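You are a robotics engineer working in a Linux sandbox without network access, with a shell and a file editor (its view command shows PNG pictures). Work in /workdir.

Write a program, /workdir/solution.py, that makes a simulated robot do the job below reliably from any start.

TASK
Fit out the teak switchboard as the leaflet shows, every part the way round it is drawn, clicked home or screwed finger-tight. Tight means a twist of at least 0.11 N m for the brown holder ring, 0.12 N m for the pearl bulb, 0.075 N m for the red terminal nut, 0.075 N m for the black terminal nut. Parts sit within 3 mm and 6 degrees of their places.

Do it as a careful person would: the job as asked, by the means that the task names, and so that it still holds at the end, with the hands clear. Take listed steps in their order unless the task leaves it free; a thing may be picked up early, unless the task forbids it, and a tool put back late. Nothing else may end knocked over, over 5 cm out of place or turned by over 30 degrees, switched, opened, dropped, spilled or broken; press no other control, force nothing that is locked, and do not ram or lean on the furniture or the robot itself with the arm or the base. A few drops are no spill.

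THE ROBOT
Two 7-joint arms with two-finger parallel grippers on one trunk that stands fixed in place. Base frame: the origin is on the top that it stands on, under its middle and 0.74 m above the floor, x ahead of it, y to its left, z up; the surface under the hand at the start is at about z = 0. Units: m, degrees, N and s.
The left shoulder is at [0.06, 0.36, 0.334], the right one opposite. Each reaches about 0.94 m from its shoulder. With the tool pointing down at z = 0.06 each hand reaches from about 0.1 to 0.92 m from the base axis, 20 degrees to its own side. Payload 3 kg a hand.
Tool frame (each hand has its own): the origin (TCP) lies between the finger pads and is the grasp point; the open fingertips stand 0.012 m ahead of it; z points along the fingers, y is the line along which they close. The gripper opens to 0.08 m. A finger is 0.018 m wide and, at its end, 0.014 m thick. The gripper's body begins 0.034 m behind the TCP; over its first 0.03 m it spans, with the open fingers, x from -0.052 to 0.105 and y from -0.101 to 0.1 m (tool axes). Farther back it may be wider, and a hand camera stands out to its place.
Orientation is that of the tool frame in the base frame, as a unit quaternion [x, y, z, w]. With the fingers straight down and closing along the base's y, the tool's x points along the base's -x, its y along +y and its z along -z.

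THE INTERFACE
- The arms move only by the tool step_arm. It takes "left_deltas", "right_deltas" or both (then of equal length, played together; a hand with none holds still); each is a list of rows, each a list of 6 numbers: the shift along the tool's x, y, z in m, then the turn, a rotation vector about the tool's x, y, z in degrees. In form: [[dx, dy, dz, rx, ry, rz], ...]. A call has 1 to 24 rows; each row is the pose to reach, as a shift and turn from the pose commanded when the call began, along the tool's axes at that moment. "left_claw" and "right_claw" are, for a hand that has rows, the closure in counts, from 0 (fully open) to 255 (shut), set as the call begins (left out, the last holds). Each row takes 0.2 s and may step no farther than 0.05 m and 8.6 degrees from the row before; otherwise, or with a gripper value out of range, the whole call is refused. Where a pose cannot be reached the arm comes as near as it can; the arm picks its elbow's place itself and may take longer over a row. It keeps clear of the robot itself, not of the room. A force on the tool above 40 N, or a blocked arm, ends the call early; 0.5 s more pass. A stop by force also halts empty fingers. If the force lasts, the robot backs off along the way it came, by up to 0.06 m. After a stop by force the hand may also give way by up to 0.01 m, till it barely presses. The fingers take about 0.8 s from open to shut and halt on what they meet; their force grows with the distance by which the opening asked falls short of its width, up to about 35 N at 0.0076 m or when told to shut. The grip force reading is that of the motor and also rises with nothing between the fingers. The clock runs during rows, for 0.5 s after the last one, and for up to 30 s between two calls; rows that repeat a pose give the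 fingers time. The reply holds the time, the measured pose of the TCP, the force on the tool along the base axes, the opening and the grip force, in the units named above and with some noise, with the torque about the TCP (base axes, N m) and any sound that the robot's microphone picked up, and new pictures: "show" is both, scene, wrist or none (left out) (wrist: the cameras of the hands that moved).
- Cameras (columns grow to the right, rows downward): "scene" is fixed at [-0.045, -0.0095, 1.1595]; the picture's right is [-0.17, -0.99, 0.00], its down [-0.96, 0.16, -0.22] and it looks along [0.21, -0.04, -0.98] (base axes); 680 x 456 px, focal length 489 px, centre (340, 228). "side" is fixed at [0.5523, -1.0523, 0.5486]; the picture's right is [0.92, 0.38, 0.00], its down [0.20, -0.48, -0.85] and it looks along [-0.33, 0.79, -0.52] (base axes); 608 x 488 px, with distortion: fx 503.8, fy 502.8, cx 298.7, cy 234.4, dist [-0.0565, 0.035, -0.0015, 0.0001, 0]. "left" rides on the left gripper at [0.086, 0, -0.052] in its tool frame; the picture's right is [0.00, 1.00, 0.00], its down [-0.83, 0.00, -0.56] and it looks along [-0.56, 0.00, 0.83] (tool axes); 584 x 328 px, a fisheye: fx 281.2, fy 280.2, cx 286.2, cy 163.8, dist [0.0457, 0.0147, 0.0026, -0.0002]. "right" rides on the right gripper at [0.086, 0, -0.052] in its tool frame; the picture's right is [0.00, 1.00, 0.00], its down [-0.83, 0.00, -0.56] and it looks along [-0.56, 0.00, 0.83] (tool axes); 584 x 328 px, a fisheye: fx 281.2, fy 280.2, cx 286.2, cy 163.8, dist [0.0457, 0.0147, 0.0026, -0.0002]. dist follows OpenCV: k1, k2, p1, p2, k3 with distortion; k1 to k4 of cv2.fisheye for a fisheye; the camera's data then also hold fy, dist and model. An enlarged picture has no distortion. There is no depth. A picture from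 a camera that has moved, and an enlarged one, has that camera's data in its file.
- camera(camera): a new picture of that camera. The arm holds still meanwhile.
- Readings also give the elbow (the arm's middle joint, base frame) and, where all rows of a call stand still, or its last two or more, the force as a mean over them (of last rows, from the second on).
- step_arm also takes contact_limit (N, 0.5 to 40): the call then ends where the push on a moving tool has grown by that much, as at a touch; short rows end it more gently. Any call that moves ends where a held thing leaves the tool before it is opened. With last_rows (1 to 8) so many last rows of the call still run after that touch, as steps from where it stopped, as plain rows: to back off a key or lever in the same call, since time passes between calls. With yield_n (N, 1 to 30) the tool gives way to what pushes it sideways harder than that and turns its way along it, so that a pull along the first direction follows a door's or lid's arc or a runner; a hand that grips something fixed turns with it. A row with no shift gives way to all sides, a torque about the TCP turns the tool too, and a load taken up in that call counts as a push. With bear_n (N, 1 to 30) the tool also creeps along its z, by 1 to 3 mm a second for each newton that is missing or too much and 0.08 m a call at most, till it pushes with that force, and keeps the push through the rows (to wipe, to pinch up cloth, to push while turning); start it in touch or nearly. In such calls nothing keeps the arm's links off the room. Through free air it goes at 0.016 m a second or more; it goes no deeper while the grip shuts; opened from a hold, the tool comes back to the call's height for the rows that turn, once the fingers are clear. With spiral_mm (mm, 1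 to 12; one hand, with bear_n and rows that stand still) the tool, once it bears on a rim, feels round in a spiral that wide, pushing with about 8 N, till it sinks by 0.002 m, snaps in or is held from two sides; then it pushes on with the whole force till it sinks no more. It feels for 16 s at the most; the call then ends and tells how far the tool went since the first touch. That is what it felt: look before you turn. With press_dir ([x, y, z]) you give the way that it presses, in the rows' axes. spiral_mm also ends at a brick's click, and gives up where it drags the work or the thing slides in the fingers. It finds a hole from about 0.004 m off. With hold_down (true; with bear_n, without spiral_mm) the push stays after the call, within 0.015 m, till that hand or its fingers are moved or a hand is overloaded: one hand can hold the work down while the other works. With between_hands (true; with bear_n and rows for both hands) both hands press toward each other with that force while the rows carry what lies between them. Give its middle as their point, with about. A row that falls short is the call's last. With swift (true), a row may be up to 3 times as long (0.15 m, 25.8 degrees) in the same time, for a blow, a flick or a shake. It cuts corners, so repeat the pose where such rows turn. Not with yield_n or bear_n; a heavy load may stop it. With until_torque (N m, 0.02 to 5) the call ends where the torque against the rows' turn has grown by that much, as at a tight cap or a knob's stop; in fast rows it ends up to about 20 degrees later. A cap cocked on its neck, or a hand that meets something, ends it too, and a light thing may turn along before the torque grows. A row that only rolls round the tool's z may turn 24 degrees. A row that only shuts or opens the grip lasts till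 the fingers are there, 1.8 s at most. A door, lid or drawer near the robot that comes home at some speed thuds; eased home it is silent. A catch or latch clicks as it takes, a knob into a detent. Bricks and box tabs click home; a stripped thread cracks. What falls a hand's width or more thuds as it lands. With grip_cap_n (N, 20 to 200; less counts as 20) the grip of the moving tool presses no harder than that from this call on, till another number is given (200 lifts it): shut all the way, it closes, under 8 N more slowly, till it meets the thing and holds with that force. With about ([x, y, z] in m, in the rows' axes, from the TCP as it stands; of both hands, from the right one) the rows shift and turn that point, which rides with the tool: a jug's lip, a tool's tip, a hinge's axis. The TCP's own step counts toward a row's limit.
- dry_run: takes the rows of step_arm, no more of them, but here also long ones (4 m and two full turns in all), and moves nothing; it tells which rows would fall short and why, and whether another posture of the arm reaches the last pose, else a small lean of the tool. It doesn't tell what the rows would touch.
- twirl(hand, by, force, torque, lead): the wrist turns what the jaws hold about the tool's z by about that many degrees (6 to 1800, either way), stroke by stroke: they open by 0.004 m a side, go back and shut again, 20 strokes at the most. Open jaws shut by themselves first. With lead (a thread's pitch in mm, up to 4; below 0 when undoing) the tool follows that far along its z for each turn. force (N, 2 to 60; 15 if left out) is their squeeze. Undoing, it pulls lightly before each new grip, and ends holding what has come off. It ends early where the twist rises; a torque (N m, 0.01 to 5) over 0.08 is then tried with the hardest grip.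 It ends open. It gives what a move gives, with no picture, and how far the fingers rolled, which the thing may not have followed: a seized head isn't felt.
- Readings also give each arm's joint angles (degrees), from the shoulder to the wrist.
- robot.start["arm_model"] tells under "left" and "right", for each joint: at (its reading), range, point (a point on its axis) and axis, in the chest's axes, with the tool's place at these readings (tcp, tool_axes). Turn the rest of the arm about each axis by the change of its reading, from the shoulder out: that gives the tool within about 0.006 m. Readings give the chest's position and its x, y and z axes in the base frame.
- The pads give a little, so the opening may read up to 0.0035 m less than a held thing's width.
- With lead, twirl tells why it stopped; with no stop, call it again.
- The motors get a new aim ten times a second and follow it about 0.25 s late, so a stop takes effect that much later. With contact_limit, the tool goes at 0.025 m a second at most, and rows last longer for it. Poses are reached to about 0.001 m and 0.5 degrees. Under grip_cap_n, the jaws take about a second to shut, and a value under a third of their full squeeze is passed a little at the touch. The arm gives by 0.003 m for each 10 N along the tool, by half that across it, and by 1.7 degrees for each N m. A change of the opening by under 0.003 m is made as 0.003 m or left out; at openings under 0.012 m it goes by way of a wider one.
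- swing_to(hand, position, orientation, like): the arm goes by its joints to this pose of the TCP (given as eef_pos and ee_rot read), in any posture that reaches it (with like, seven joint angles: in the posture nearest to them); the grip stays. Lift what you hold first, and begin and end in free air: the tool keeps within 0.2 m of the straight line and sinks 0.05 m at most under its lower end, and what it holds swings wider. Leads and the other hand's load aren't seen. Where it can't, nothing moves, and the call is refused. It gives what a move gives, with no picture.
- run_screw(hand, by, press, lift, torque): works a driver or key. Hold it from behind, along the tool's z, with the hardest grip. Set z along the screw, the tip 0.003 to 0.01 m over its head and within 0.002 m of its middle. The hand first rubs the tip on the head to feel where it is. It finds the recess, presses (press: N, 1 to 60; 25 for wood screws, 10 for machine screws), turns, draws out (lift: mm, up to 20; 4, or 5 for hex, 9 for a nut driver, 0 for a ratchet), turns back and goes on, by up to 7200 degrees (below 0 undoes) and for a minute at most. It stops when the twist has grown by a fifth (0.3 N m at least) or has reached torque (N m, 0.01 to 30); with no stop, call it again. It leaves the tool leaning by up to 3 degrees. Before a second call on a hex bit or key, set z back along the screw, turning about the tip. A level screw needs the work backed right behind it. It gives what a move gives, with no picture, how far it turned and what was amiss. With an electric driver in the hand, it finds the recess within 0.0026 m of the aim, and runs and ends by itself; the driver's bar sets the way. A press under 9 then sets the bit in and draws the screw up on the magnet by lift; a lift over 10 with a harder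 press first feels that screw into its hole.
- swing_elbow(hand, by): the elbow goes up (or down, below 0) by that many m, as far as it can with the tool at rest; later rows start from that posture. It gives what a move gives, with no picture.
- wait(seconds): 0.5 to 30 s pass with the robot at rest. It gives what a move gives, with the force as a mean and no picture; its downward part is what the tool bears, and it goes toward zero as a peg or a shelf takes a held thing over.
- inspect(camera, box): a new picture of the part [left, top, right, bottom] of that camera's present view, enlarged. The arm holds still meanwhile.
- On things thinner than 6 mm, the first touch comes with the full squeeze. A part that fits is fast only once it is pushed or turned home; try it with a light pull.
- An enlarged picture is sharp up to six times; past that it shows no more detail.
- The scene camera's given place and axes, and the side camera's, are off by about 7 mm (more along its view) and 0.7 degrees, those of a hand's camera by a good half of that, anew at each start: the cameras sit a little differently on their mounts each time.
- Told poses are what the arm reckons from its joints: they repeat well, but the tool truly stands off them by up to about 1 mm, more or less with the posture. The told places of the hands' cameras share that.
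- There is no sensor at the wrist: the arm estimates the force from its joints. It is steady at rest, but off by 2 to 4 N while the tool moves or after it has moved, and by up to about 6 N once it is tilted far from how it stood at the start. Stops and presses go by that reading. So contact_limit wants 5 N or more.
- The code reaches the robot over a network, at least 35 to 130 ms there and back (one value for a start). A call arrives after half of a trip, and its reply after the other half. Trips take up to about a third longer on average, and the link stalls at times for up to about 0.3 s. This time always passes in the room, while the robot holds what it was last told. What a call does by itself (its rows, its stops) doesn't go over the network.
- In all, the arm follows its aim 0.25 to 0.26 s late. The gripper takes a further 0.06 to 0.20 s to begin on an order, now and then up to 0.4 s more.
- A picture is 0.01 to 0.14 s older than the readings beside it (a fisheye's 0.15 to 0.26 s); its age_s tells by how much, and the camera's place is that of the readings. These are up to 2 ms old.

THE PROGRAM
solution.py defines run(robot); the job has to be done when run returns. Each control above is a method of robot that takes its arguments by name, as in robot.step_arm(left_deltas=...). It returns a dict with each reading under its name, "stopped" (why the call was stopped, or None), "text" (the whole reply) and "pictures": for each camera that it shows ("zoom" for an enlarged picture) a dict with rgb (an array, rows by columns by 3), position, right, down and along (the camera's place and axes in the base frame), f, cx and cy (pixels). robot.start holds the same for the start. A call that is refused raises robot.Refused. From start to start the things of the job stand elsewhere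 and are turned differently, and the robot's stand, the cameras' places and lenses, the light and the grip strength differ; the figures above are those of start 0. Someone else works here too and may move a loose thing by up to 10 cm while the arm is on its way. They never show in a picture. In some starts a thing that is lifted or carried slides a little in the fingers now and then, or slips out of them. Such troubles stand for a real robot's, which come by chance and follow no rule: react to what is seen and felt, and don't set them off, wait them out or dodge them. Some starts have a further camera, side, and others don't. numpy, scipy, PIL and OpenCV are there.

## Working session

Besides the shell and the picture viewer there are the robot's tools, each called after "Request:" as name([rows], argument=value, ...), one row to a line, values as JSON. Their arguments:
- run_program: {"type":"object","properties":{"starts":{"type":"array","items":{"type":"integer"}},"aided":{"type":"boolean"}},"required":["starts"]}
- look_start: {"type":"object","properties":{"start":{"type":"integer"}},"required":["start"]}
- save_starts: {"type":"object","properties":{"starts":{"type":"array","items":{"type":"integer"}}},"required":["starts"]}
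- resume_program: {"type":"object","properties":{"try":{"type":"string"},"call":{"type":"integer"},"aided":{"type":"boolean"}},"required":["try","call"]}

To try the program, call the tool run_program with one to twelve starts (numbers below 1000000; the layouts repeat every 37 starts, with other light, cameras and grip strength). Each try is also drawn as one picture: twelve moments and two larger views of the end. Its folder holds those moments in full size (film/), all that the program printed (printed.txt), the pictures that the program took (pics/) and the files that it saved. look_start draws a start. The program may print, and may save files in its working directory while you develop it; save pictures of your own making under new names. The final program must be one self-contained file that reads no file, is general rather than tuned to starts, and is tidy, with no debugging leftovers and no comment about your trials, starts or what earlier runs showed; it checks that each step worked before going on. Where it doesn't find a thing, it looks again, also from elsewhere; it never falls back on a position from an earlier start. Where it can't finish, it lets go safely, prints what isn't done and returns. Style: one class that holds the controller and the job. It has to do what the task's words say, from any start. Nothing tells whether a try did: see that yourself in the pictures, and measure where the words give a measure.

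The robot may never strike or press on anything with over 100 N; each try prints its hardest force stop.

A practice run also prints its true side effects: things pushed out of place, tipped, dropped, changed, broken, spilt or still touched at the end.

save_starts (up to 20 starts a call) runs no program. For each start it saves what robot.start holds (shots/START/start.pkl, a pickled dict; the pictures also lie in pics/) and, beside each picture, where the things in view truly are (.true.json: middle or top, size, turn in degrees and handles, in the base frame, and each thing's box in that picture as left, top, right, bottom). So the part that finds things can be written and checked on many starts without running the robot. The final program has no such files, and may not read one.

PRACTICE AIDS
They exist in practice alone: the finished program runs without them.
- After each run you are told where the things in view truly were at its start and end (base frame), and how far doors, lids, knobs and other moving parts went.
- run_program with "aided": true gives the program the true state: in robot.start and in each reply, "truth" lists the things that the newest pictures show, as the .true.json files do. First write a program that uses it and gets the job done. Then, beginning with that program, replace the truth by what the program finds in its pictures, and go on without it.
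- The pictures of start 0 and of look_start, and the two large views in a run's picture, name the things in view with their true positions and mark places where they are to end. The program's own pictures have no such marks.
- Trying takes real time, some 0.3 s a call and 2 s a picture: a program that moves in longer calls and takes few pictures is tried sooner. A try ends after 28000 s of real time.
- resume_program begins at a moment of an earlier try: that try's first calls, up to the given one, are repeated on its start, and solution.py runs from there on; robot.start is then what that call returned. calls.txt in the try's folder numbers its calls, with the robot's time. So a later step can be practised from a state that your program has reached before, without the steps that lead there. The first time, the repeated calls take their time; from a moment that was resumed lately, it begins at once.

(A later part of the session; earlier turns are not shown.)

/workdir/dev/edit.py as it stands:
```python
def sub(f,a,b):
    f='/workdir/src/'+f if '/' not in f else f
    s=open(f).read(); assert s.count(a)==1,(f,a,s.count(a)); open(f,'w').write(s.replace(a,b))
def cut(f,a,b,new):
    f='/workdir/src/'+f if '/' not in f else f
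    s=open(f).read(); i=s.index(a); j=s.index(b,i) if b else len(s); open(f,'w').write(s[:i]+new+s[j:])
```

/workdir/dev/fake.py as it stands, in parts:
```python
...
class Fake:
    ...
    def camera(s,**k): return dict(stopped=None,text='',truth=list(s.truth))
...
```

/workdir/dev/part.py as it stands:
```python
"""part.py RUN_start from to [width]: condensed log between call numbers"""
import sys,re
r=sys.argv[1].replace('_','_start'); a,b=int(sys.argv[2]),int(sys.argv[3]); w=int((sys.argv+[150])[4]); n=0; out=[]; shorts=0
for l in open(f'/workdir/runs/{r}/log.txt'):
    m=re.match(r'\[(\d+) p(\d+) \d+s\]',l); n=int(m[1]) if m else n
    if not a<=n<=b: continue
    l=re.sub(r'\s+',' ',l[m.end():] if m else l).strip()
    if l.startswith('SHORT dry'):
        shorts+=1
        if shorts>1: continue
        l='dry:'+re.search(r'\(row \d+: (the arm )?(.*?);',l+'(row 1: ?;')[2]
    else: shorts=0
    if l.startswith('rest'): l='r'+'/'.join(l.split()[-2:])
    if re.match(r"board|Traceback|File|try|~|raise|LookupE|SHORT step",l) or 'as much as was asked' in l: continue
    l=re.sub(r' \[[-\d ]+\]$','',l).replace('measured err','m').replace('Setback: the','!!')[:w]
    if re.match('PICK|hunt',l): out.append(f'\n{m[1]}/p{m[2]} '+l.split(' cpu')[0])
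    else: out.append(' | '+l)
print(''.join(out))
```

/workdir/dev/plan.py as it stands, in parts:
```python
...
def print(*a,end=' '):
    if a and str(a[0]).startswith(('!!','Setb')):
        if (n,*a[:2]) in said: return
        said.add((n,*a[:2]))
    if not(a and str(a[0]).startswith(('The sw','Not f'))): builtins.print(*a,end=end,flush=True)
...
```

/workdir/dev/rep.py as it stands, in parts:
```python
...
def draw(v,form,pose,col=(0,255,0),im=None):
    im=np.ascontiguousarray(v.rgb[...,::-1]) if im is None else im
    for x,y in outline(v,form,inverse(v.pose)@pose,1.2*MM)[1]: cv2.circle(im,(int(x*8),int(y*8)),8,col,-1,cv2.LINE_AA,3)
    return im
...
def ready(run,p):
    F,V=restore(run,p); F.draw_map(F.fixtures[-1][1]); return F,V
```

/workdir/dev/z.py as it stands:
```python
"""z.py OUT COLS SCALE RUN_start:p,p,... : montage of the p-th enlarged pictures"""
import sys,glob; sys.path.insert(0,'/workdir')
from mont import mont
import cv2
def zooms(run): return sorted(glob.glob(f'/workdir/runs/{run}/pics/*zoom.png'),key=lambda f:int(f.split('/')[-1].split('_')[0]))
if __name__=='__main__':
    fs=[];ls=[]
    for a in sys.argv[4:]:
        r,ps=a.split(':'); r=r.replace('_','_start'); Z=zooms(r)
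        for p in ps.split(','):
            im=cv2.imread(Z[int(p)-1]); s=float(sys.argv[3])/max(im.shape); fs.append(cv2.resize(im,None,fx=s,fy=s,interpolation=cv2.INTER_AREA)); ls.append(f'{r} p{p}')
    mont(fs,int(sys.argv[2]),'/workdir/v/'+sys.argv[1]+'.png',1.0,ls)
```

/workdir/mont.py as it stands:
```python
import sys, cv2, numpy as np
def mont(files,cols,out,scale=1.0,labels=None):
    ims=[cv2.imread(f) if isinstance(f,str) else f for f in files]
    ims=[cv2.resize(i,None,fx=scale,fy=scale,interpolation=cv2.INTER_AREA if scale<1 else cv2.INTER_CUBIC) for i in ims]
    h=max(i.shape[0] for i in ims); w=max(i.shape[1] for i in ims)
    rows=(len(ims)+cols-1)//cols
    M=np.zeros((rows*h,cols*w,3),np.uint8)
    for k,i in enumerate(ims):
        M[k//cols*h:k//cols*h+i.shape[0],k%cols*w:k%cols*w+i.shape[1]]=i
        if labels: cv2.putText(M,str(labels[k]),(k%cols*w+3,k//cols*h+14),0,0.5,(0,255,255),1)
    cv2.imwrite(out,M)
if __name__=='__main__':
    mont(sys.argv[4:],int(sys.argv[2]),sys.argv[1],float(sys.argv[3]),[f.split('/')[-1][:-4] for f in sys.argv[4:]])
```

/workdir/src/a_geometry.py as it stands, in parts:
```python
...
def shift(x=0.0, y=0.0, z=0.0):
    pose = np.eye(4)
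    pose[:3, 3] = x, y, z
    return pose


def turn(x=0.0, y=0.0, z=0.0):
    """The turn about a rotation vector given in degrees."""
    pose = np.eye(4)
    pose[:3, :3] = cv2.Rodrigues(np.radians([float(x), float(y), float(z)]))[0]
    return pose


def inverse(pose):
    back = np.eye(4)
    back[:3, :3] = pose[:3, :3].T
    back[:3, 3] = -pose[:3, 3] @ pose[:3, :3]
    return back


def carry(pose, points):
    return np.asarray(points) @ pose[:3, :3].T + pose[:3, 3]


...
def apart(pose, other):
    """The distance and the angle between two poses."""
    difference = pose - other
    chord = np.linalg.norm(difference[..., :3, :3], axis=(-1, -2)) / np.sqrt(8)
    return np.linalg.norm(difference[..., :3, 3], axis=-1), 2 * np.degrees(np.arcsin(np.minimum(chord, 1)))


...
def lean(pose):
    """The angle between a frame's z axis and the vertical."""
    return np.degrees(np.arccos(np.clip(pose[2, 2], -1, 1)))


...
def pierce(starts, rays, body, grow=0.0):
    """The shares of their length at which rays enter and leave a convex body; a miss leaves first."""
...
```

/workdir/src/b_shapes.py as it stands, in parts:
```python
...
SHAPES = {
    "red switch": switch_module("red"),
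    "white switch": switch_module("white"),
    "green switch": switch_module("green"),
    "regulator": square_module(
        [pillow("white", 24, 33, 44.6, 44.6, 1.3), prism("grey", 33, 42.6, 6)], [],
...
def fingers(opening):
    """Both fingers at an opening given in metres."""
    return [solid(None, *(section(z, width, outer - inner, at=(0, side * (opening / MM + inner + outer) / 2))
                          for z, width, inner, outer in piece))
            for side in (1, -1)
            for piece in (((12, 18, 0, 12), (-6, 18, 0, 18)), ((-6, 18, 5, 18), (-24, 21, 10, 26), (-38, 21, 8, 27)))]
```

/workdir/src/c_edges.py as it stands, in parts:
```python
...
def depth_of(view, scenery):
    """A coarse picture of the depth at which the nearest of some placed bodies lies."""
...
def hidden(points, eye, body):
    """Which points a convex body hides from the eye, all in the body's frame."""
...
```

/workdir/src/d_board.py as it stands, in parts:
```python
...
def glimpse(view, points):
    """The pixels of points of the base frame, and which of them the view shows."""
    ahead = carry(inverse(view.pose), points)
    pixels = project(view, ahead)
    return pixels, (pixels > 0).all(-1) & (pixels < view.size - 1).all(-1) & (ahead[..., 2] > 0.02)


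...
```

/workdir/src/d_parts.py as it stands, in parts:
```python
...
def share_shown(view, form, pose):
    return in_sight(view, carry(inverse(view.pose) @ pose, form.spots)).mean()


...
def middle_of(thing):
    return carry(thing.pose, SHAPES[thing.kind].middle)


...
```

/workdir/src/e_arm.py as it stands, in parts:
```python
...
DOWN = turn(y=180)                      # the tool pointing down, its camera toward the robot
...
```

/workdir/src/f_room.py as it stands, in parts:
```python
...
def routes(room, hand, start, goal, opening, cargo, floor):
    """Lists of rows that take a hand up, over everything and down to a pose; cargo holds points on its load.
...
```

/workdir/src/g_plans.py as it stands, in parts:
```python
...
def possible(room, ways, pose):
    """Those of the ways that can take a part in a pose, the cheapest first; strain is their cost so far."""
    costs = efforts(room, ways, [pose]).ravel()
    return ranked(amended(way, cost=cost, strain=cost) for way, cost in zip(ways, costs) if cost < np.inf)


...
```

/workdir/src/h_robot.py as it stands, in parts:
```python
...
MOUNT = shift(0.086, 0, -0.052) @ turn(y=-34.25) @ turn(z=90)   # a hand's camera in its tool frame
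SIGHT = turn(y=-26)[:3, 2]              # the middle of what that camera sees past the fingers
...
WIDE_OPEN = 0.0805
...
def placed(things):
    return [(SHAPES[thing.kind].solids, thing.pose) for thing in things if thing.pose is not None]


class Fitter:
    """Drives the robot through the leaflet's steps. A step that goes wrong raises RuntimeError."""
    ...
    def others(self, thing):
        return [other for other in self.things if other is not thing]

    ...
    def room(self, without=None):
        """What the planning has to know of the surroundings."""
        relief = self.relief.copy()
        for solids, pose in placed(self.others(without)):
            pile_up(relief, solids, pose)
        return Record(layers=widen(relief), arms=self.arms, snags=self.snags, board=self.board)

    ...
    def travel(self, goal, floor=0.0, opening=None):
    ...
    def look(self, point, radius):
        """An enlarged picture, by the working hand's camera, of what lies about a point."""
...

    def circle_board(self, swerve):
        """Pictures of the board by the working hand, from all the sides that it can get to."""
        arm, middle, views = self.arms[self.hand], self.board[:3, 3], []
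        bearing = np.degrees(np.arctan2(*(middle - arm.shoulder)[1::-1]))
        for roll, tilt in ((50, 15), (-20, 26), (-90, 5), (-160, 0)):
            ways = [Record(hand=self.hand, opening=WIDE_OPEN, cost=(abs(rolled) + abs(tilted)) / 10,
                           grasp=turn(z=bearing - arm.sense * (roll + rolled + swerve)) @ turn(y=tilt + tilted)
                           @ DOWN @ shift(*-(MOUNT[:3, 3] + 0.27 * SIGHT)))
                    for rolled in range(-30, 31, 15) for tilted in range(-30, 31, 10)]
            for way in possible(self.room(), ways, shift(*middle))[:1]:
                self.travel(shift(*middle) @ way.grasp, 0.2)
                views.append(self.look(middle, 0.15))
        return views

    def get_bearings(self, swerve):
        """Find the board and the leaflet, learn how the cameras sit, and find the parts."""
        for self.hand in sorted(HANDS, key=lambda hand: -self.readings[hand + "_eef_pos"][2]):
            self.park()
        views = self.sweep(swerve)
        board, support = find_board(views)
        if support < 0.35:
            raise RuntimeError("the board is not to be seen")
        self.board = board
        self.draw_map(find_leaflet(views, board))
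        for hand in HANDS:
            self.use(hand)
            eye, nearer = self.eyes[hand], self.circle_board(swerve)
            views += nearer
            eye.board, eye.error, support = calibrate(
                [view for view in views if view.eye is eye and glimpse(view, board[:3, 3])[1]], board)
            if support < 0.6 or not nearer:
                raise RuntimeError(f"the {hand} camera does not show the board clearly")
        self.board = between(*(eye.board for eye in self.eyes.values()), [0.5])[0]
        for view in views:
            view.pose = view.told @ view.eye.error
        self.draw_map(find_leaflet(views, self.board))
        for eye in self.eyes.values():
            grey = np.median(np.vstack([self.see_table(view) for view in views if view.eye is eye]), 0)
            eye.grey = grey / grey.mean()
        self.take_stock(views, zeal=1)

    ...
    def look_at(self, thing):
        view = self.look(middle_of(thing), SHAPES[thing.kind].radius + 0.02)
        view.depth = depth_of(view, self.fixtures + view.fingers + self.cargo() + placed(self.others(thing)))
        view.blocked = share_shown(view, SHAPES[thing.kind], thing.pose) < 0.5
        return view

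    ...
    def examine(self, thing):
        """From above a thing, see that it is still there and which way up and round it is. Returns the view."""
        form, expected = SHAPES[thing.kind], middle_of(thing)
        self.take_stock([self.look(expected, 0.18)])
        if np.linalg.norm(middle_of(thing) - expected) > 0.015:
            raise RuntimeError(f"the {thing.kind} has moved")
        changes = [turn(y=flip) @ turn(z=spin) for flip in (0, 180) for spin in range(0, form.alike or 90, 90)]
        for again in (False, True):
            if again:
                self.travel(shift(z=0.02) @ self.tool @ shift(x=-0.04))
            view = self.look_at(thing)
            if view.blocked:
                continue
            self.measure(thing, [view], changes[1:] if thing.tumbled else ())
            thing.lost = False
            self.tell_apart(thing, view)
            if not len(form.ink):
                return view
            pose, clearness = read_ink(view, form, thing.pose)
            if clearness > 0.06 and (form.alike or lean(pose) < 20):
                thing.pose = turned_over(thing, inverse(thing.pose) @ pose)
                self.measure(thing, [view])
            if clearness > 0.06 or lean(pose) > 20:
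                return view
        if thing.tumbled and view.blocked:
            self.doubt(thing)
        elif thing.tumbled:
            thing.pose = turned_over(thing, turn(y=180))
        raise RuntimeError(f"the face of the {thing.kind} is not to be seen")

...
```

```bash
cd /workdir; cat src/d_parts.py; python dev/part.py 021_52 0 3000 160 | grep -n "red nut" | head -8
```

```text
# ---------------------------------------------------------------- finding the parts

# Ranges of hue, saturation and brightness (the table's is 1), and how softly they end.
TINTS = {
    "red": ((-10, 8), (0.35, 1), (0.4, 9)),
    "orange": ((15, 27), (0.6, 1), (0.8, 9)),
    "yellow": ((38, 54), (0.5, 1), (0.5, 9)),
    "green": ((115, 160), (0.22, 1), (0.4, 9)),
    "blue": ((200, 235), (0.3, 1), (0.3, 9)),
    "brown": ((6, 22), (0.22, 0.65), (0, 1.1)),
    "wood": ((24, 36), (0.35, 0.8), (0.3, 9)),
    "white": ((-99, 399), (0, 0.16), (1.25, 9)),
    "black": ((-99, 399), (0, 0.18), (0, 0.6)),
    "grey": ((-99, 399), (0, 0.4), (0, 9)),
}
TINT_SOFTNESS = (5, 0.1, 0.25)
BEARINGS = 8                            # edges are sorted into so many directions
LIKELY = 0.45                           # the least merit of a part that counts as found


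def study(view, table, cast):
    """Add to a view its maps of edges by direction and, at half size, of tints.

    table tells which cells of the depth picture show the table; cast is the camera's grey.
    """
    rgb = view.rgb / np.float32(cast)
    cells = cv2.resize(rgb.mean(2), table.shape[::-1], interpolation=cv2.INTER_AREA)
    cells[~table] = np.median(cells[table] if table.any() else cells)
    light = cv2.resize(cv2.medianBlur(np.clip(cells, 8, 255).astype(np.uint8), 61), tuple(view.size // 2))
    hsv = cv2.cvtColor(cv2.resize(rgb, tuple(view.size // 2), interpolation=cv2.INTER_AREA) / light[..., None], cv2.COLOR_RGB2HSV)
    hsv[..., 0] = (hsv[..., 0] + 60) % 360 - 60
    view.tints = {}
    for colour, ranges in TINTS.items():
        low, high = np.float32(ranges).T
        inside = cv2.split(np.minimum(hsv - low, high - hsv) / np.float32(TINT_SOFTNESS))
        view.tints[colour] = np.uint8(255 * np.clip(1 + np.minimum.reduce(inside), 0, 1))
    across, down = (cv2.Sobel(rgb, -1, *order, scale=0.25) / (rgb.mean(2, keepdims=True) + 40) for order in ((1, 0), (0, 1)))
    even, odd = (across ** 2 - down ** 2).sum(2), 2 * (across * down).sum(2)
    edges = []
    for angle in np.arange(BEARINGS) * 2 * np.pi / BEARINGS:
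        sharp = np.sqrt(np.maximum(2 * (even * np.cos(angle) + odd * np.sin(angle)) - np.hypot(even, odd), 0))
        edges.append(cv2.GaussianBlur(np.uint8(255 * np.clip(sharp / 0.07 - 0.5, 0, 1)), (0, 0), 0.8))
    view.edges = np.dstack(edges)


def share_shown(view, form, pose):
    return in_sight(view, carry(inverse(view.pose) @ pose, form.spots)).mean()


def likeness(view, form, pose, shifts):
    """How well a view's edges and tints suit a part at each shift from a pose, and what share of it the view shows."""
    seen = inverse(view.pose) @ pose
    share = share_shown(view, form, pose)
    spots = project(view, carry(seen, form.spots[visible(view, form, seen, form.spots)])) if share > 0.2 else []
    if len(spots) < 5:
        return np.zeros((2, len(shifts))), 0.0
    _, pixels, normals = outline(view, form, seen, 2.5 * MM)
    bearings = np.rint(np.arctan2(normals[:, 1], normals[:, 0]) / np.pi * BEARINGS).astype(int) % BEARINGS
    middle = carry(pose, form.middle)
    moves = glimpse(view, middle + shifts[:, None])[0] - glimpse(view, middle)[0]

    def index(places, scale):
        return np.rint(places / scale).astype(int) @ (1, view.size[0] // scale)

    edges = view.edges.take(BEARINGS * (index(pixels, 1) + index(moves, 1)) + bearings, mode="clip")
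    tints = view.tints[form.colour].take(index(spots - 0.5, 2) + index(moves, 2), mode="clip")
    return np.array([edges.sum(1) / (255 * len(pixels) + 1), tints.mean(1) / (255 * form.cover)]), share


def best_nearby(views, form, pose, reach, step=1 * MM):
    """The merit of a part within reach of a pose by all the views together, and the pose that has it."""
    count = int(reach / step + 0.5)
    shifts = step * np.mgrid[-count:count + 1, -count:count + 1, 0:1].reshape(3, -1).T
    total, weight = np.zeros((2, len(shifts))), 1e-9
    for view in views:
        scores, share = likeness(view, form, pose, shifts)
        total, weight = total + share ** 2 * scores, weight + share ** 2
    merits = total[0] / max(weight, 0.5) * np.minimum(total[1] / weight, 1)
    return merits.max(), shift(*shifts[merits.argmax()]) @ pose


def ground_point(view, pixel, height):
    """Where the ray through a pixel comes down to a height."""
    ray = view.pose[:3, :3] @ rays_of(view, np.asarray(pixel, float))
    return view.pose[:3, 3] + ray * (height - view.pose[2, 3]) / min(ray[2], -0.05)


def leads(view, form, unexplained):
    """Pixels at which a patch of a part's colour has edges about it."""
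    scale = view.f / view.pose[2, 3] / 2
    busy = cv2.resize(view.edges.max(2), tuple(view.size // 2), interpolation=cv2.INTER_AREA) * unexplained / 255
    tinted = view.tints[form.colour] * unexplained / 255
    busy, tinted = (cv2.GaussianBlur(image, (0, 0), 0.35 * form.radius * scale) for image in (busy, tinted))
    strength = tinted * np.sqrt(busy)
    size = 2 * int(0.6 * form.radius * scale) + 1
    peaks = np.argwhere((strength == cv2.dilate(strength, np.ones((size, size)))) & (tinted > 0.06) & (busy > 0.08))
    return [2 * peak[::-1] + 0.5 for peak in sorted(peaks, key=lambda peak: -strength[tuple(peak)])[:8]]


def spins(form, pose):
    """The turn about the vertical after which a part shows the same outline again (0: any turn)."""
    return form.alike if abs(pose[2, 2]) > 0.999 else 360


def guess_poses(view, form, pixel, stances):
    """The likeliest poses of a part whose colour shows at a pixel, best first, with their merits."""
    guesses = []
    for stance in stances:
        for angle in range(0, spins(form, stance) or 1, 10 if form.radius > 0.025 else 20):
            pose = turn(z=angle) @ stance
            middle = carry(pose, form.heart)
            pose = shift(*ground_point(view, pixel, middle[2]) - middle) @ pose
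            guesses.append(best_nearby([view], form, pose, 0.55 * form.radius, 1.6 * MM))
    return sorted(guesses, key=lambda guess: -guess[0])


def fit_resting(views, form, pose, reaches=(3, 2, 1.2), loose=0.0):
    """Like fit_pose, for a part that can only slide and spin; `loose` lets it rise and lean as well."""
    middle = carry(pose, form.middle)

    def moved(numbers):
        return shift(*numbers[:3] * MM) @ about(middle, turn(*numbers[3:])) @ pose

    spin = 8 if spins(form, pose) else 0
    numbers, support = fit_edges(views, form, lambda numbers, view: inverse(view.pose) @ moved(numbers),
                                 np.maximum((5, 5, loose / 2, loose, loose, spin), 1e-3), np.array(reaches) * MM, 1.5 * MM)
    return moved(numbers), support


def sighting(views, form, pose, loose):
    """What the views make of a guess at a part."""
    views = [view for view in views if glimpse(view, carry(pose, form.middle))[1]]
    merit, pose = best_nearby(views, form, pose, 6 * MM)
    if merit > 0.25:
        fitted = fit_resting(views, form, pose, (6, 5, 4, 3, 2, 1.2) if loose else (2.5, 1.5), loose)[0]
        merit, pose = max((merit, pose), best_nearby(views, form, fitted, 1 * MM, 0.5 * MM), key=lambda fit: fit[0])
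    shadowy = form.colour == "black"            # shadows pass for black things, so these have to fit better
    return Record(pose=pose, loose=loose, merit=merit ** (1.7 if shadowy else 1))


def sightings(views, form, stances, loose):
    """All the places at which the views might show a part."""
    found, tried = [], []
    for view in views:
        for pixel in leads(view, form, view.unexplained):
            if sum(np.linalg.norm(ground_point(view, pixel, spot[2]) - spot) < 0.7 * form.radius for spot in tried) < 2:
                guesses = guess_poses(view, form, pixel, stances)[:1 + len(stances) // 2]
                tried += [carry(guesses[0][1], form.heart)] * (2 if guesses[0][0] > LIKELY + 0.1 else 1)
                found += [sighting(views, form, pose, loose) for merit, pose in guesses if merit > 0.3]
    return found


def guises(form, stage):
    """The looks and stances of a part to search for: standing (0), lying (1), leaning (2) or on the board (3)."""
    floor, body = shift(z=BOARD_HEIGHT * (stage == 3)), form.solids[0]
    shaded = amended(form, cover=0.3) if stage and form.colour == "white" else form
    yield shaded, floor @ (form.attitudes[:1], form.attitudes[1:], form.leanings, form.attitudes + form.leanings)[stage]
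    if stage and body.colour == "slate":        # a module on its face shows little but its grey body
        grey = amended(form, colour="grey", cover=1.0, spots=skin([body], 8 * MM), heart=body.middle)
        yield grey, floor @ ([form.attitudes[-1]] * (stage != 2) + [grounded(form, turn(x=150))] * (stage > 1))


def middle_of(thing):
    return carry(thing.pose, SHAPES[thing.kind].middle)


def share_out(found, kinds):
    """A likely sighting, or None, for each of the kinds, and no two at one place."""
    places = []
    for one in sorted(found, key=lambda one: -one.merit):
        if one.merit > LIKELY:
            same = [place for place in places if np.linalg.norm((middle_of(place[0]) - middle_of(one))[:2])
                    < 0.75 * max(SHAPES[thing.kind].radius for thing in (place[0], one))]
            if not same:
                places.append([])
            (same[0] if same else places[-1]).append(one)
    table = [[next((one for one in place if one.kind == kind), None) for place in places] for kind in kinds]
    merits = np.array([[one.merit if one else 0 for one in row] for row in table]).reshape(len(kinds), len(places))
    columns = dict(zip(*linear_sum_assignment(-merits ** 2)))
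    return [table[row][columns[row]] if row in columns else None for row in range(len(kinds))]


def lowest(thing):
    return carry(thing.pose, SHAPES[thing.kind].corners)[:, 2].min()


def turned_over(thing, change):
    """The pose in which a thing would rest where it is after a turn about its own axes."""
    form = SHAPES[thing.kind]
    pose = thing.pose @ about(form.heart, change)
    if thing.loose:
        return pose
    spun = [attitude @ turn(z=angle) for attitude in form.attitudes for angle in range(0, 360, form.alike or 360)]
    up = max((attitude[2, :3] for attitude in spun), key=lambda up: up @ pose[2, :3])
    axis = np.cross(up, pose[2, :3])
    righting = turn(*unit(axis) * np.degrees(np.arcsin(min(np.linalg.norm(axis), 1))))
    return grounded(form, pose @ about(form.heart, righting), lowest(thing))


def poses_at(thing):
    """Poses in all the attitudes that a thing might rest in where it is."""
    form = SHAPES[thing.kind]
    heart = carry(thing.pose, form.heart)
    poses = [turn(z=angle) @ attitude for attitude in form.attitudes for angle in range(0, spins(form, attitude) or 1, 20)]
    return [shift(*(heart - carry(pose, form.heart))[:2], lowest(thing)) @ pose for pose in poses]


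def read_ink(view, form, pose):
    """The pose of a part spun till its ink lies where a view shows it, and how clearly that spin wins."""
    angles = np.arange(0, form.period, min(form.alike, 90) or 1)
    spots = carry_each(np.array([turn(z=angle) for angle in angles]), form.ink)
    facing = unit(carry(inverse(pose), view.pose[:3, 3]) - form.ink[0])[2]
    if facing < 0.25 or not glimpse(view, carry(pose, spots))[1].all():
        return pose, 0.0
    readings = []
    for slip in itertools.product(np.linspace(-0.4, 0.4, 5) * MM, repeat=2):
        shades = sample(view.rgb[..., 1], glimpse(view, carry(pose @ shift(*slip), spots))[0]).mean(1)
        scores = form.ink_sign * np.log((shades + 10) / (np.median(shades) + 10))
        best = angles[scores.argmax()]
        offsets = wrap(angles - best, form.period)
        weights = np.maximum(scores - 0.5 * scores.max(), 0) * (np.abs(offsets) < 45) + 1e-9 * (offsets == 0)
        readings.append((scores.max() - scores[np.abs(offsets) > 45].max(), best + np.average(offsets, weights=weights)))
    clearness, angle = max(readings)
    return pose @ turn(z=angle), clearness


def fit_held(view, form, tool, held, wary):
    """The pose of a held part in the tool's frame; wary makes it readier to believe that the part has slid."""
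    def moved(numbers):
        return shift(*numbers[:3] * MM) @ turn(y=numbers[3]) @ held

    def place(numbers, view):
        return inverse(view.pose) @ tool @ moved(numbers)

    numbers, support = fit_edges([view], form, place, (1, 0.5, 0.3, 0.5), MM * np.array([2.5, 2, 1.2, 1]))
    if support < (0.8 if wary else 0.6):
        slid = max((fit_edges([view], form, place, (3, 0.5, 3, 5), MM * np.array([4, 3, 2, 1.2, 1]), start=(0, 0, sunk, swung))
                    for sunk in (-3, 1, 5, 9) for swung in range(-20, 21, 10)), key=lambda fit: fit[1])
        if slid[1] > support + 0.15:
            numbers, support = slid
    return moved(numbers), support
14:366/p66 PICK red nut right move 10.0 | !! face of the red nut is not to be seen.
15:381/p69 PICK red nut left move 10.6 | !! face of the red nut is not to be seen.
16:396/p72 PICK red nut right move 16.0 | !! face of the red nut is not to be seen.
17:411/p75 PICK red nut left move 16.6 | !! face of the red nut is not to be seen.
18:426/p78 PICK red nut right move 22.0 | !! face of the red nut is not to be seen.
19:441/p81 PICK red nut left move 22.6 | !! face of the red nut is not to be seen.
20:456/p84 PICK red nut right move 28.0 | !! face of the red nut is not to be seen.
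21:471/p87 PICK red nut left move 28.6 | !! face of the red nut is not to be seen.
```

```bash
cd /workdir; cat > /tmp/e1.py <<'EOF'
exec(open('/workdir/dev/edit.py').read())
cut('h_robot.py','    def circle_board(self, swerve):','    def get_bearings','''    def vantages(self, point, distance, rolls, tilts):
        """Poses from which the working hand can look at a point, those with a middling roll and tilt first."""
        arm = self.arms[self.hand]
        bearing = np.degrees(np.arctan2(*(point - arm.shoulder)[1::-1]))
        ways = [Record(hand=self.hand, opening=WIDE_OPEN, cost=(abs(roll - np.mean(rolls)) + abs(tilt - np.mean(tilts))) / 10,
                       grasp=turn(z=bearing - arm.sense * roll) @ turn(y=tilt) @ DOWN @ shift(*-MOUNT[:3, 3] - distance * SIGHT))
                for roll in rolls for tilt in tilts]
        return [shift(*point) @ way.grasp for way in possible(self.room(), ways, shift(*point))]

    def circle_board(self, swerve):
        """Pictures of the board by the working hand, from all the sides that it can get to."""
        middle, views = self.board[:3, 3], []
        for roll, tilt in ((50, 15), (-20, 26), (-90, 5), (-160, 0)):
            for pose in self.vantages(middle, 0.27, roll + swerve + np.arange(-30, 31, 15), tilt + np.arange(-30, 31, 10))[:1]:
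                self.travel(pose, 0.2)
                views.append(self.look(middle, 0.15))
        return views

    def peer_at(self, thing):
        """Take the hand to where the least of a thing is hidden from its camera."""
        spots = carry(thing.pose, SHAPES[thing.kind].spots)

        def drawback(tool):
            lens = carry(tool, MOUNT[:3, 3])
            covered = [np.less(*pierce(carry(inverse(pose), lens), (spots - lens) @ pose[:3, :3], body))
                       for solids, pose in self.fixtures + placed(self.others(thing)) for body in solids]
            return np.any(covered, 0).mean() + apart(tool, self.tool)[1] / 1000

        self.travel(min([self.tool, *self.vantages(middle_of(thing), 0.2, range(-180, 91, 30), range(-14, 57, 10))], key=drawback))

''')
sub('h_robot.py','''        for again in (False, True):
            if again:
                self.travel(shift(z=0.02) @ self.tool @ shift(x=-0.04))
            view = self.look_at(thing)
''','''        for again in (False, True):
            if again:
                self.peer_at(thing)
            view = self.look_at(thing)
''')
EOF
python /tmp/e1.py; grep -c "ink" runs/021_start*/log.txt | head -3; grep -h " ink " runs/021_start*/log.txt | awk '{print $3}' | sort -n | head -20 | tr '\n' ' '
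```

```text
runs/021_start50/log.txt:6
runs/021_start52/log.txt:6
runs/021_start55/log.txt:12
0.0 0.0 0.0 0.0 0.0 0.0 0.0 0.0 0.0 0.0 0.0 0.01 0.02 0.02 0.02 0.02 0.04 0.04 0.04 0.04 
```

```bash
cd /workdir; cat > /tmp/e2.py <<'EOF'
exec(open('/workdir/dev/edit.py').read())
sub('h_robot.py','''        self.travel(min([self.tool, *self.vantages(middle_of(thing), 0.2, range(-180, 91, 30), range(-14, 57, 10))], key=drawback))
''','''        aside = shift(z=0.02) @ self.tool @ shift(x=-0.04)
        self.travel(min([aside, *self.vantages(middle_of(thing), 0.2, range(-180, 91, 30), range(-14, 57, 10))], key=drawback))
''')
sub('h_robot.py','"""Take the hand to where the least of a thing is hidden from its camera."""','"""Move the hand for a second look at a thing, to where the least of it is hidden."""')
EOF
python /tmp/e2.py
cat > /tmp/t8.py <<'EOF'
exec(open('/workdir/dev/rep.py').read())
import time
for p in (68,71):
    F,V=ready('021_start52',p); l=V(p).l; F.hand=l['hand']
    Fitter.tool=property(lambda s:l['tool'])
    th=[t for t in F.parts if t.kind=='red nut'][0]
    print(F.hand,middle_of(th),carry(inverse(F.board),middle_of(th))*1e3,l['tool'][:3,3],lean(l['tool']))
    got=[]
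    F.travel=lambda g:got.append(g)
    t=time.time(); F.peer_at(th); g=got[0]
    print(time.time()-t,g[:3,3],lean(g),apart(g,l['tool']))
    v=V(p); v.pose=g@MOUNT@turn(x=-8.25); v.depth=depth_of(v,F.fixtures+[(fingers(0.03),g)]+placed(F.others(th)))
    print(glimpse(v,middle_of(th)),share_shown(v,SHAPES[th.kind],th.pose))
    print(len(list(itertools.islice(routes(F.room(),F.hand,l['tool'],g,0.03,np.zeros((0,3)),0),1))[0]))
EOF
OMP_NUM_THREADS=1 python /tmp/t8.py
```

```text
right [ 0.47 -0.23  0.01] [146.18  88.45 -34.3 ] [ 0.47 -0.24  0.11] 169.60462256510974
0.24431681632995605 [ 0.52 -0.24  0.12] 154.0 (np.float64(0.052320380394022946), np.float64(33.92753897525856))
(array([289.6 , 128.46]), np.True_) 1.0
5
left [ 0.47 -0.23  0.01] [146.18  88.45 -34.3 ] [ 0.47 -0.24  0.11] 169.12861436925192
0.1966230869293213 [ 0.51 -0.2   0.12] 154.0 (np.float64(0.06265115006356292), np.float64(56.15011146538605))
(array([315.1 , 121.85]), np.True_) 0.975609756097561
8
```

```bash
cd /workdir; grep -n "twirl\|PICK\|Setback\|load \|held\|board" runs/021_start57/log.txt | sed -n '/red nut/,$p' | head -30 | cut -c1-220; sed -n 1,213p src/b_shapes.py | grep -n -i "nut\|stud\|def hold\|def grip\|PAD_AHEAD\|def fingers" 
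```

```text
155:[311 p66 498s] PICK red nut right move 4.6 cpu 52
163:[324 p69 535s]    step_arm  the held thing left the tool ['heard: thud']  [ 455.4 -470.   141.5] 0.0
164:Setback: the red nut slipped out of the fingers.
166:[382 p85 601s] PICK red nut right move 11.6 cpu 67
188:   held [-0.8 -0.2 -0.5] -0.0 1.0
189:[422 p90 644s]   load err [ 1.3 -0.1 -0.2] yaw -0 tilt 0
191:[426 p90 652s] PICK red nut right fit 0.3 cpu 69
198:   held [ 0.9 -0.2 -0.3] -0.1 0.96
199:[439 p94 669s]   load err [ 0.1  0.2 -0.1] yaw 0 tilt 0
200:   board [0.2 0. ] 0.8
202:[442 p94 694s]    twirl  the grip shut on nothing [] 280.0 [ 386.3 -136.2   70.6] 0.0
203:[443 p94 696s]    twirl  the jaws are shut, and hold nothing [] 0.0 [ 386.3 -136.2   70.6] 0.0
204:[444 p94 698s]    twirl  the jaws are shut, and hold nothing [] 0.0 [ 386.3 -136.2   70.6] 0.0
205:[445 p94 700s]    twirl  the jaws are shut, and hold nothing [] 0.0 [ 386.2 -136.2   70.6] 0.0
206:[446 p94 702s]    twirl  the jaws are shut, and hold nothing [] 0.0 [ 386.3 -136.2   70.6] 0.0
207:[447 p94 704s]    twirl  the jaws are shut, and hold nothing [] 0.0 [ 386.3 -136.2   70.6] 0.0
208:Setback: the red nut does not screw home.
209:[448 p94 706s] PICK red nut left fit 1.4 cpu 70
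234:Setback: the red nut is not where it seemed to be.
236:[529 p113 824s] PICK holder ring right move 2.2 cpu 78
259:   held [-0.3 -0.5  0.6] -0.3 0.9
260:[568 p118 875s]   load err [ 0.5  0.4 -1.1] yaw -0 tilt 0
262:Setback: neither hand can get at the red nut.
264:Setback: neither hand can get at the red nut.
266:Setback: neither hand can get at the red nut.
268:Setback: neither hand can get at the red nut.
270:Setback: neither hand can get at the red nut.
272:Setback: neither hand can get at the red nut.
274:[923 p214 1330s] PICK red nut left move 12.1 cpu 126
278:Setback: the red nut is hemmed in.
73:def terminal_nut(colour):
109:    "red nut": terminal_nut("red"),
110:    "black nut": terminal_nut("black"),
159:    seat("red nut", 52, 56, 6.3, 16, pitch=0.8, length=5 * MM, torque=0.12),
160:    seat("black nut", 52, 18, 6.3, 16, pitch=0.8, length=5 * MM, torque=0.12),
205:PAD_AHEAD = 3 * MM                      # the middle of the pads lies this far ahead of the tool's origin
208:def fingers(opening):
```

```bash
cd /workdir; sed -n 191,203p runs/021_start57/log.txt | cut -c1-200; sed -n 436,444p runs/021_start57/calls.txt | cut -c1-300; for r in 64 65 66 67 70 72 73 55 60; do sed -n '/PICK red nut/,/PICK tester/p' runs/021_start$r/log.txt | grep "twirl\|held\|bear\|load" | cut -c1-170 | head -8; echo; done; sed -n 60,100p src/b_shapes.py;  sed -n 185,213p src/b_shapes.py
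```

```text
[426 p90 652s] PICK red nut right fit 0.3 cpu 69
   rest [1.2 0.3] 0 1.0
   rest [-0.9 -0.8] 180 0.96
[430 p92 654s]   measured err [ 1.6 -0.  -0.5] yaw -0 tilt 0
   rest [-0.1  0. ] 0 1.0
[432 p93 656s]   measured err [ 1.5 -0.  -0.5] yaw -0 tilt 0
[435 p93 662s]   took right 15.1 lean 0 [-27  22  13 139 -16  18 -44]
   held [ 0.9 -0.2 -0.3] -0.1 0.96
[439 p94 669s]   load err [ 0.1  0.2 -0.1] yaw 0 tilt 0
   board [0.2 0. ] 0.8
[441 p94 672s]    step_arm  the force on the tool changed by as much as was asked []  [ 385.4 -131.7   68. ] 14.6
[442 p94 694s]    twirl  the grip shut on nothing [] 280.0 [ 386.3 -136.2   70.6] 0.0
[443 p94 696s]    twirl  the jaws are shut, and hold nothing [] 0.0 [ 386.3 -136.2   70.6] 0.0
436 661.9 s dry_run
437 667.2 s step_arm
438 668.8 s step_arm
439 668.8 s inspect
440 670.6 s step_arm
441 671.8 s step_arm
442 694.3 s twirl
443 696.3 s twirl
444 698.4 s twirl
   held [-0.1 -0.2 -0.3] 0.1 1.0
[468 p97 715s]   load err [ 0.4 -0.9 -0.6] yaw -0 tilt 0
   held [ 0.2  0.3 -0.1] -0.0 0.97
[484 p101 738s]   load err [ 0.3 -0.3  0.1] yaw -0 tilt 0
[487 p101 804s]    twirl   [] 1160.0 [436.3  18.   65.9] 24.5
[488 p101 881s]    twirl  the twist at the wrist rose to the torque asked for [] 995.0 [436.3  17.6  63.9] 24.5
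   held [0.5 0.1 0.4] 0.1 0.99
[506 p105 910s]   load err [ 0.4 -0.4  1.3] yaw 0 tilt 0

   held [ 0.3  0.3 -0.2] -0.1 1.0
[340 p65 548s]   load err [ 0.5 -0.5 -0.1] yaw -0 tilt 1
[343 p65 615s]    twirl   [] 1160.0 [436.5 -31.9  66.2] 25.4
[344 p65 674s]    twirl   [] 900.0 [436.5 -32.3  63.8] 24.5
[345 p65 699s]    twirl  the twist at the wrist rose to the torque asked for [] 125.0 [436.1 -32.3  64.1] 24.5
   held [1.7 0.1 0.1] 0.0 1.0
[358 p69 716s]   load err [ 1.3 -0.4  0.6] yaw -0 tilt 0
[361 p69 783s]    twirl   [] 1160.0 [398.4 -32.   65.4] 24.5

   held [-0.2 -0.4 -0.2] -0.1 1.0
[493 p113 821s]   load err [-0.1  0.6 -0.1] yaw -0 tilt 0
[496 p113 833s]    step_arm bear it sank and bears again, or is held from two sides []  [435.5  18.1  67.5] 14.3
[497 p113 896s]    twirl   [] 1160.0 [436.   17.9  64.5] 24.6
[498 p113 972s]    twirl  the twist at the wrist rose to the torque asked for [] 1021.0 [435.   17.8  61.9] 24.6
   held [-0.6  0.6 -0.1] -0.0 0.94
[521 p117 1021s]   load err [-0.1 -0.5  0.5] yaw 0 tilt 0
[524 p117 1087s]    twirl   [] 1170.0 [397.5  18.2  67.1] 24.6

   held [ 0.7 -0.3  0.2] 0.0 1.0
[457 p90 776s]   load err [-0.5 -0.1  0.3] yaw -0 tilt 0
   held [ 0.3 -0.2 -0.2] -0.1 1.0
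[473 p94 798s]   load err [ 0.5 -0.5 -0.1] yaw 0 tilt 0
[476 p94 863s]    twirl   [] 1160.0 [435.7  18.   65.9] 25.1
[477 p94 940s]    twirl  the twist at the wrist rose to the torque asked for [] 1020.0 [435.9  17.6  64.1] 24.6
   held [ 0.7 -0.1 -0. ] -0.0 0.98
[493 p98 965s]   load err [-0.  -0.6  0. ] yaw -0 tilt 0

   held [-0.2  0.4  0.2] 0.1 1.0
[398 p75 626s]   load err [-0.4 -0.5  0.5] yaw -0 tilt 1
[401 p75 692s]    twirl   [] 1160.0 [ 436.1 -132.2   66.6] 24.5
[402 p75 752s]    twirl   [] 900.0 [ 436.  -132.4   64.6] 24.5
[403 p75 775s]    twirl  the twist at the wrist rose to the torque asked for [] 64.0 [ 436.1 -132.1   64.1] 24.5
   held [2.4 0.3 0.5] 0.1 0.91
[417 p79 796s]   load err [-0.3 -0.1  0.5] yaw 0 tilt 1
[422 p79 865s]    twirl   [] 1150.0 [ 398.  -132.2   65.4] 25.4

   held [-0.5 -0.  -0.4] -0.2 0.94
[400 p70 718s]   load err [ 3.7 -1.4 -0.1] yaw -0 tilt 1
[403 p70 784s]    twirl   [] 1160.0 [436.4  17.2  65.6] 25.5
[404 p70 843s]    twirl   [] 900.0 [436.5  17.5  62.8] 24.5
[405 p70 865s]    twirl  the twist at the wrist rose to the torque asked for [] 64.0 [436.6  17.2  61.7] 24.5
   held [ 1.4 -0.  -2.3] -0.9 0.93
[421 p74 890s]   load err [ 1.2 -0.9  2.1] yaw -0 tilt 0
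[424 p74 898s]    step_arm bear it sank and bears again, or is held from two sides []  [400.7  16.9  67.3] 14.3

   held [ 1.2 -0.1  0.1] 0.0 1.0
[514 p118 849s]   load err [-0.4  0.6  0.3] yaw 0 tilt 1
[517 p118 914s]    twirl   [] 1160.0 [435.7  18.2  65.8] 25.4
[518 p118 973s]    twirl   [] 900.0 [435.9  18.   64.1] 25.1
[519 p118 995s]    twirl  the twist at the wrist rose to the torque asked for [] 88.0 [435.9  18.2  63.5] 24.4
   held [ 0.  -0.3 -0. ] -0.0 0.98
[540 p122 1037s]   load err [-0.5  0.   0.4] yaw -0 tilt 0
[543 p122 1101s]    twirl   [] 1160.0 [397.7  18.3  66.2] 24.4

   held [0.9 0.3 0.2] 0.1 1.0
[417 p76 731s]   load err [ 1.1 -0.8  0.3] yaw -0 tilt 0
[420 p76 797s]    twirl   [] 1170.0 [ 436.1 -182.4   66.4] 25.5
[421 p76 858s]    twirl   [] 900.0 [ 436.1 -182.2   63.2] 24.4
[422 p76 881s]    twirl  the twist at the wrist rose to the torque asked for [] 101.0 [ 436.1 -182.3   62.7] 24.4
   held [-0.7 -0.   0.2] 0.1 0.97
[446 p81 929s]   load err [-0.8  1.3 -0.8] yaw -0 tilt 1
   held [0.3 0.3 0. ] -0.0 1.0

   held [-1.4  0.4 -0.5] -0.1 0.9
[534 p109 860s]   load err [-1.1 -0.6  0.4] yaw -0 tilt 0
[537 p109 928s]    twirl   [] 1170.0 [ 336.  -132.    64.8] 24.5
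[538 p109 988s]    twirl   [] 900.0 [ 336.  -131.4   63.6] 24.5
[539 p109 1011s]    twirl  the twist at the wrist rose to the torque asked for [] 101.0 [ 336.2 -131.9   63.4] 24.5
   held [ 0.4  0.3 -0.1] -0.1 1.0
[562 p113 1050s]   load err [1.  0.9 0.1] yaw -0 tilt 0
[565 p113 1115s]    twirl   [] 1160.0 [ 298.3 -132.2   65.1] 24.5


def square_module(solids, marks, ink):
    return part("white", [prism("slate", 0, 24, 40.6, 40.6), *solids], marks, lies=[85],
                holds=[pinch(35, 44.6, 90), pinch(35, 44.6, 0)], period=360, alike=90, ink=ink, ink_sign=-1,
                spare_holds=[pinch(z, width, across) for z, width in ((31, 44.6), (10, 40.6)) for across in (0, 90)])


def pilot_light(colour):
    return part(colour, [prism("black", 0, 23, 15.6), prism("grey", 23, 26, 20.8),
                         lathe(colour, (26, 18), (34.3, 18), (37.4, 12.2))],
                lies=[84], holds=[pinch(33.4, 20.8)], spare_holds=[pinch(29, 20.8), pinch(10, 15.6)], period=0)


def terminal_nut(colour):
    return part(colour, [lathe(colour, (0, 16), (12.8, 16), (15, 9))],
                holds=[pinch(12, 16)], spare_holds=[pinch(12, 16), pinch(3, 16)], period=0)


def capacitor(colour, diameter, height):
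    return part(colour, [lathe(colour, (0, diameter), (height - 1, diameter), (height, diameter - 2))],
                [mark("olive", section(height + 0.2, diameter - 4))],
                holds=[pinch(height - 12, diameter)], spare_holds=[pinch(height - 15, diameter), pinch(15, diameter)],
                period=180, alike=0, ink=[(x, y, height + 0.4) for x in np.linspace(-1.8, 1.8, 7) for y in (-4, 4)])


def blot(x, y, z, half):
    return [(x + dx, y + dy, z) for dx in np.linspace(-half, half, 7) for dy in np.linspace(-half, half, 7)]


PINS = (((0, 11), 7, 1), ((9.5, -11), 5, 6), ((-9.5, -11), 5, 6))        # place, diameter, height of the tip

SHAPES = {
    "red switch": switch_module("red"),
    "white switch": switch_module("white"),
    "green switch": switch_module("green"),
    "regulator": square_module(
        [pillow("white", 24, 33, 44.6, 44.6, 1.3), prism("grey", 33, 42.6, 6)], [],
        [spot for angle in np.radians(np.linspace(-45, 225, 6))
         for spot in blot(16 * np.cos(angle), 16 * np.sin(angle), 33, 2.2)]),
    "outlet": square_module(
        [prism("white", 24, 33, 44.6, 44.6)],
        section(14, 33.8, at=(97, 36)), section(14, 36.8, at=(137, 36)))])

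TABLE = prism(None, -60, -42, 1160, 800, at=(0, 20))
BESIDE_TABLE = [prism(None, -42, 110, 600, 900, at=(x, 20)) for x in (-940, 940)]      # room for other people's things

# The leaflet's frame has its origin in the middle of its lower edge; y points away from the reader.
LEAFLET_SHEET = MM * np.array([(210, 128.5, 232), (-210, 128.5, 232), (-210, 0, 4), (210, 0, 4)])
LEAFLET = shape([solid(None, LEAFLET_SHEET - (0, 0, MM), section(0, 420, 260, at=(0, 130)))], [mark(None, LEAFLET_SHEET)])
BEHIND_LEAFLET = prism(None, 0, 1500, 3000, 500, at=(0, 490))

# The robot: what stands on the table in the base frame, and a hand in its tool frame.
TRUNK = [prism(None, 0, 40, 90), prism(None, 0, 115, 120, 50, at=(-25, 0)), prism(None, 0, 1500, 300, 40, at=(-145, 0))]
ARM_FOOT = [lathe(None, (0, 150), (110, 130)), prism(None, 0, 120, 130, 170, at=(-90, 0)), prism(None, 0, 420, 128),
            solid(None, MM * np.array([(x, side * y, z) for x, y in ((22, 75), (2, 96), (-140, 72))
                                       for side in (1, -1) for z in (0, 16)]))]
PALM = [solid(None, section(-34, 38, 202, 8), section(-95, 63, 206, 12), section(-126, 63, 206, 12)),
        prism(None, -92, -45, 26, 38, at=(-40, 0)),
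        solid(None, MM * np.array([(x, y, z) for y in (-16, 16) for x, z in ((76, -59), (96, -45), (106, -61), (86, -75))])),
        solid(None, MM * np.array([(x, y, z) for y in (-6, 6) for x, z in ((30, -98), (30, -84), (86, -72), (86, -58))])),
        prism(None, -290, -100, 100)]
PAD_AHEAD = 3 * MM                      # the middle of the pads lies this far ahead of the tool's origin


def fingers(opening):
    """Both fingers at an opening given in metres."""
    return [solid(None, *(section(z, width, outer - inner, at=(0, side * (opening / MM + inner + outer) / 2))
                          for z, width, inner, outer in piece))
            for side in (1, -1)
            for piece in (((12, 18, 0, 12), (-6, 18, 0, 18)), ((-6, 18, 5, 18), (-24, 21, 10, 26), (-38, 21, 8, 27)))]
```

```bash
cd /workdir; sed -n 140,186p src/b_shapes.py; cat > /tmp/t9.py <<'EOF'
exec(open('/workdir/dev/rep.py').read())
F,V=ready('021_start57',216); v=V(216); l=v.l
th=[t for t in F.parts if t.kind=='red nut'][0]
print(carry(inverse(F.board),middle_of(th))*1e3,(inverse(F.board)@th.pose)[:3,2],th.loose,[t for t in l['truth'] if 'red term' in t['name']])
cv2.imwrite('/workdir/v/n57.png',draw(v,SHAPES[th.kind],th.pose))
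EOF
OMP_NUM_THREADS=1 python /tmp/t9.py
```

```text
    """
    return Record(kind=kind, pose=shift(x * MM, y * MM, z * MM), depth=(mouth - z) * MM,
                  thread=Record(**thread) if thread else None)


# In the order of the leaflet's steps.
SEATS = (
    seat("red switch", -75, -40, -24, 0),
    seat("white switch", -37, -40, -24, 0),
    seat("green switch", 1, -40, -24, 0),

    seat("regulator", 52, -40, -24, 0),
    seat("outlet", 118, -40, -24, 0),

    seat("fuse carrier", -128, 36, 0, 16),
    seat("fuse carrier", -84, 36, 0, 16),
    seat("orange pilot light", -141, -40, -23, 0),
    seat("blue pilot light", -108, -40, -23, 0),

    seat("red nut", 52, 56, 6.3, 16, pitch=0.8, length=5 * MM, torque=0.12),
    seat("black nut", 52, 18, 6.3, 16, pitch=0.8, length=5 * MM, torque=0.12),
    seat("grey capacitor", 97, 36, 0, 14),
    seat("blue capacitor", 137, 36, 0, 14),

    seat("tester", 118, -40, -11.4, 8),
    seat("knob", 52, -40, 10, 19),

    seat("holder ring", -12, 36, 9.2, 34, pitch=2.0, length=6 * MM, torque=0.2),
    seat("bulb", -12, 36, 9.5, 34, pitch=3.6, length=9.5 * MM, torque=0.2),
)

BOARD_HEIGHT = 41.8 * MM
OPENINGS = ([section(0, 16.2, at=(x, -40)) for x in (-141, -108)]
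            + [section(0, 21.6, 41.6, at=(x, -40)) for x in (-75, -37, 1)]
            + [section(0, 41.6, 41.6, at=(x, -40)) for x in (52, 118)])
BOARD = shape(
    [prism(None, -42, 0, 320, 160), prism(None, -42, -36, 354, 22),
     prism("white", 0, 6, 60, at=(-12, 36)), prism("brass", 6, 34, 37, at=(-12, 36)),
     prism("grey", 0, 14, 33.8, at=(97, 36)), prism("grey", 0, 14, 36.8, at=(137, 36))]
    + [prism("white", 0, 15.7, 26.5, 56.6, at=(x, 36)) for x in (-128, -84)]
    + [prism("grey", 0, 6, 18, at=(52, y)) for y in (18, 56)] + [prism("brass", 6, 15, 5, at=(52, y)) for y in (18, 56)],
    [mark(None, corners) for corners in (
        section(0, 320, 160), *OPENINGS, *(section(0.2, 18, 5, at=(x, -12.5)) for x in (-141, -108, -75, 1)),
        *(section(15.7, *size, at=(x, 36)) for x in (-128, -84) for size in ((16.1, 45.9), (26.5, 56.6))),
        section(32.7, 27.7, at=(-12, 36)), section(14, 29.5, at=(97, 36)), section(14, 32.5, at=(137, 36)),
        section(14, 33.8, at=(97, 36)), section(14, 36.8, at=(137, 36)))])

[68.9  43.84  7.31] [ 0.49 -0.8  -0.35] 10 [{'name': 'red terminal nut', 'centre': [0.373, -0.15, 0.049], 'size': [0.016, 0.016, 0.015], 'yaw': 113.0, 'tilt': 90, 'foot_top_z': [0.039, 0.06]}]
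```

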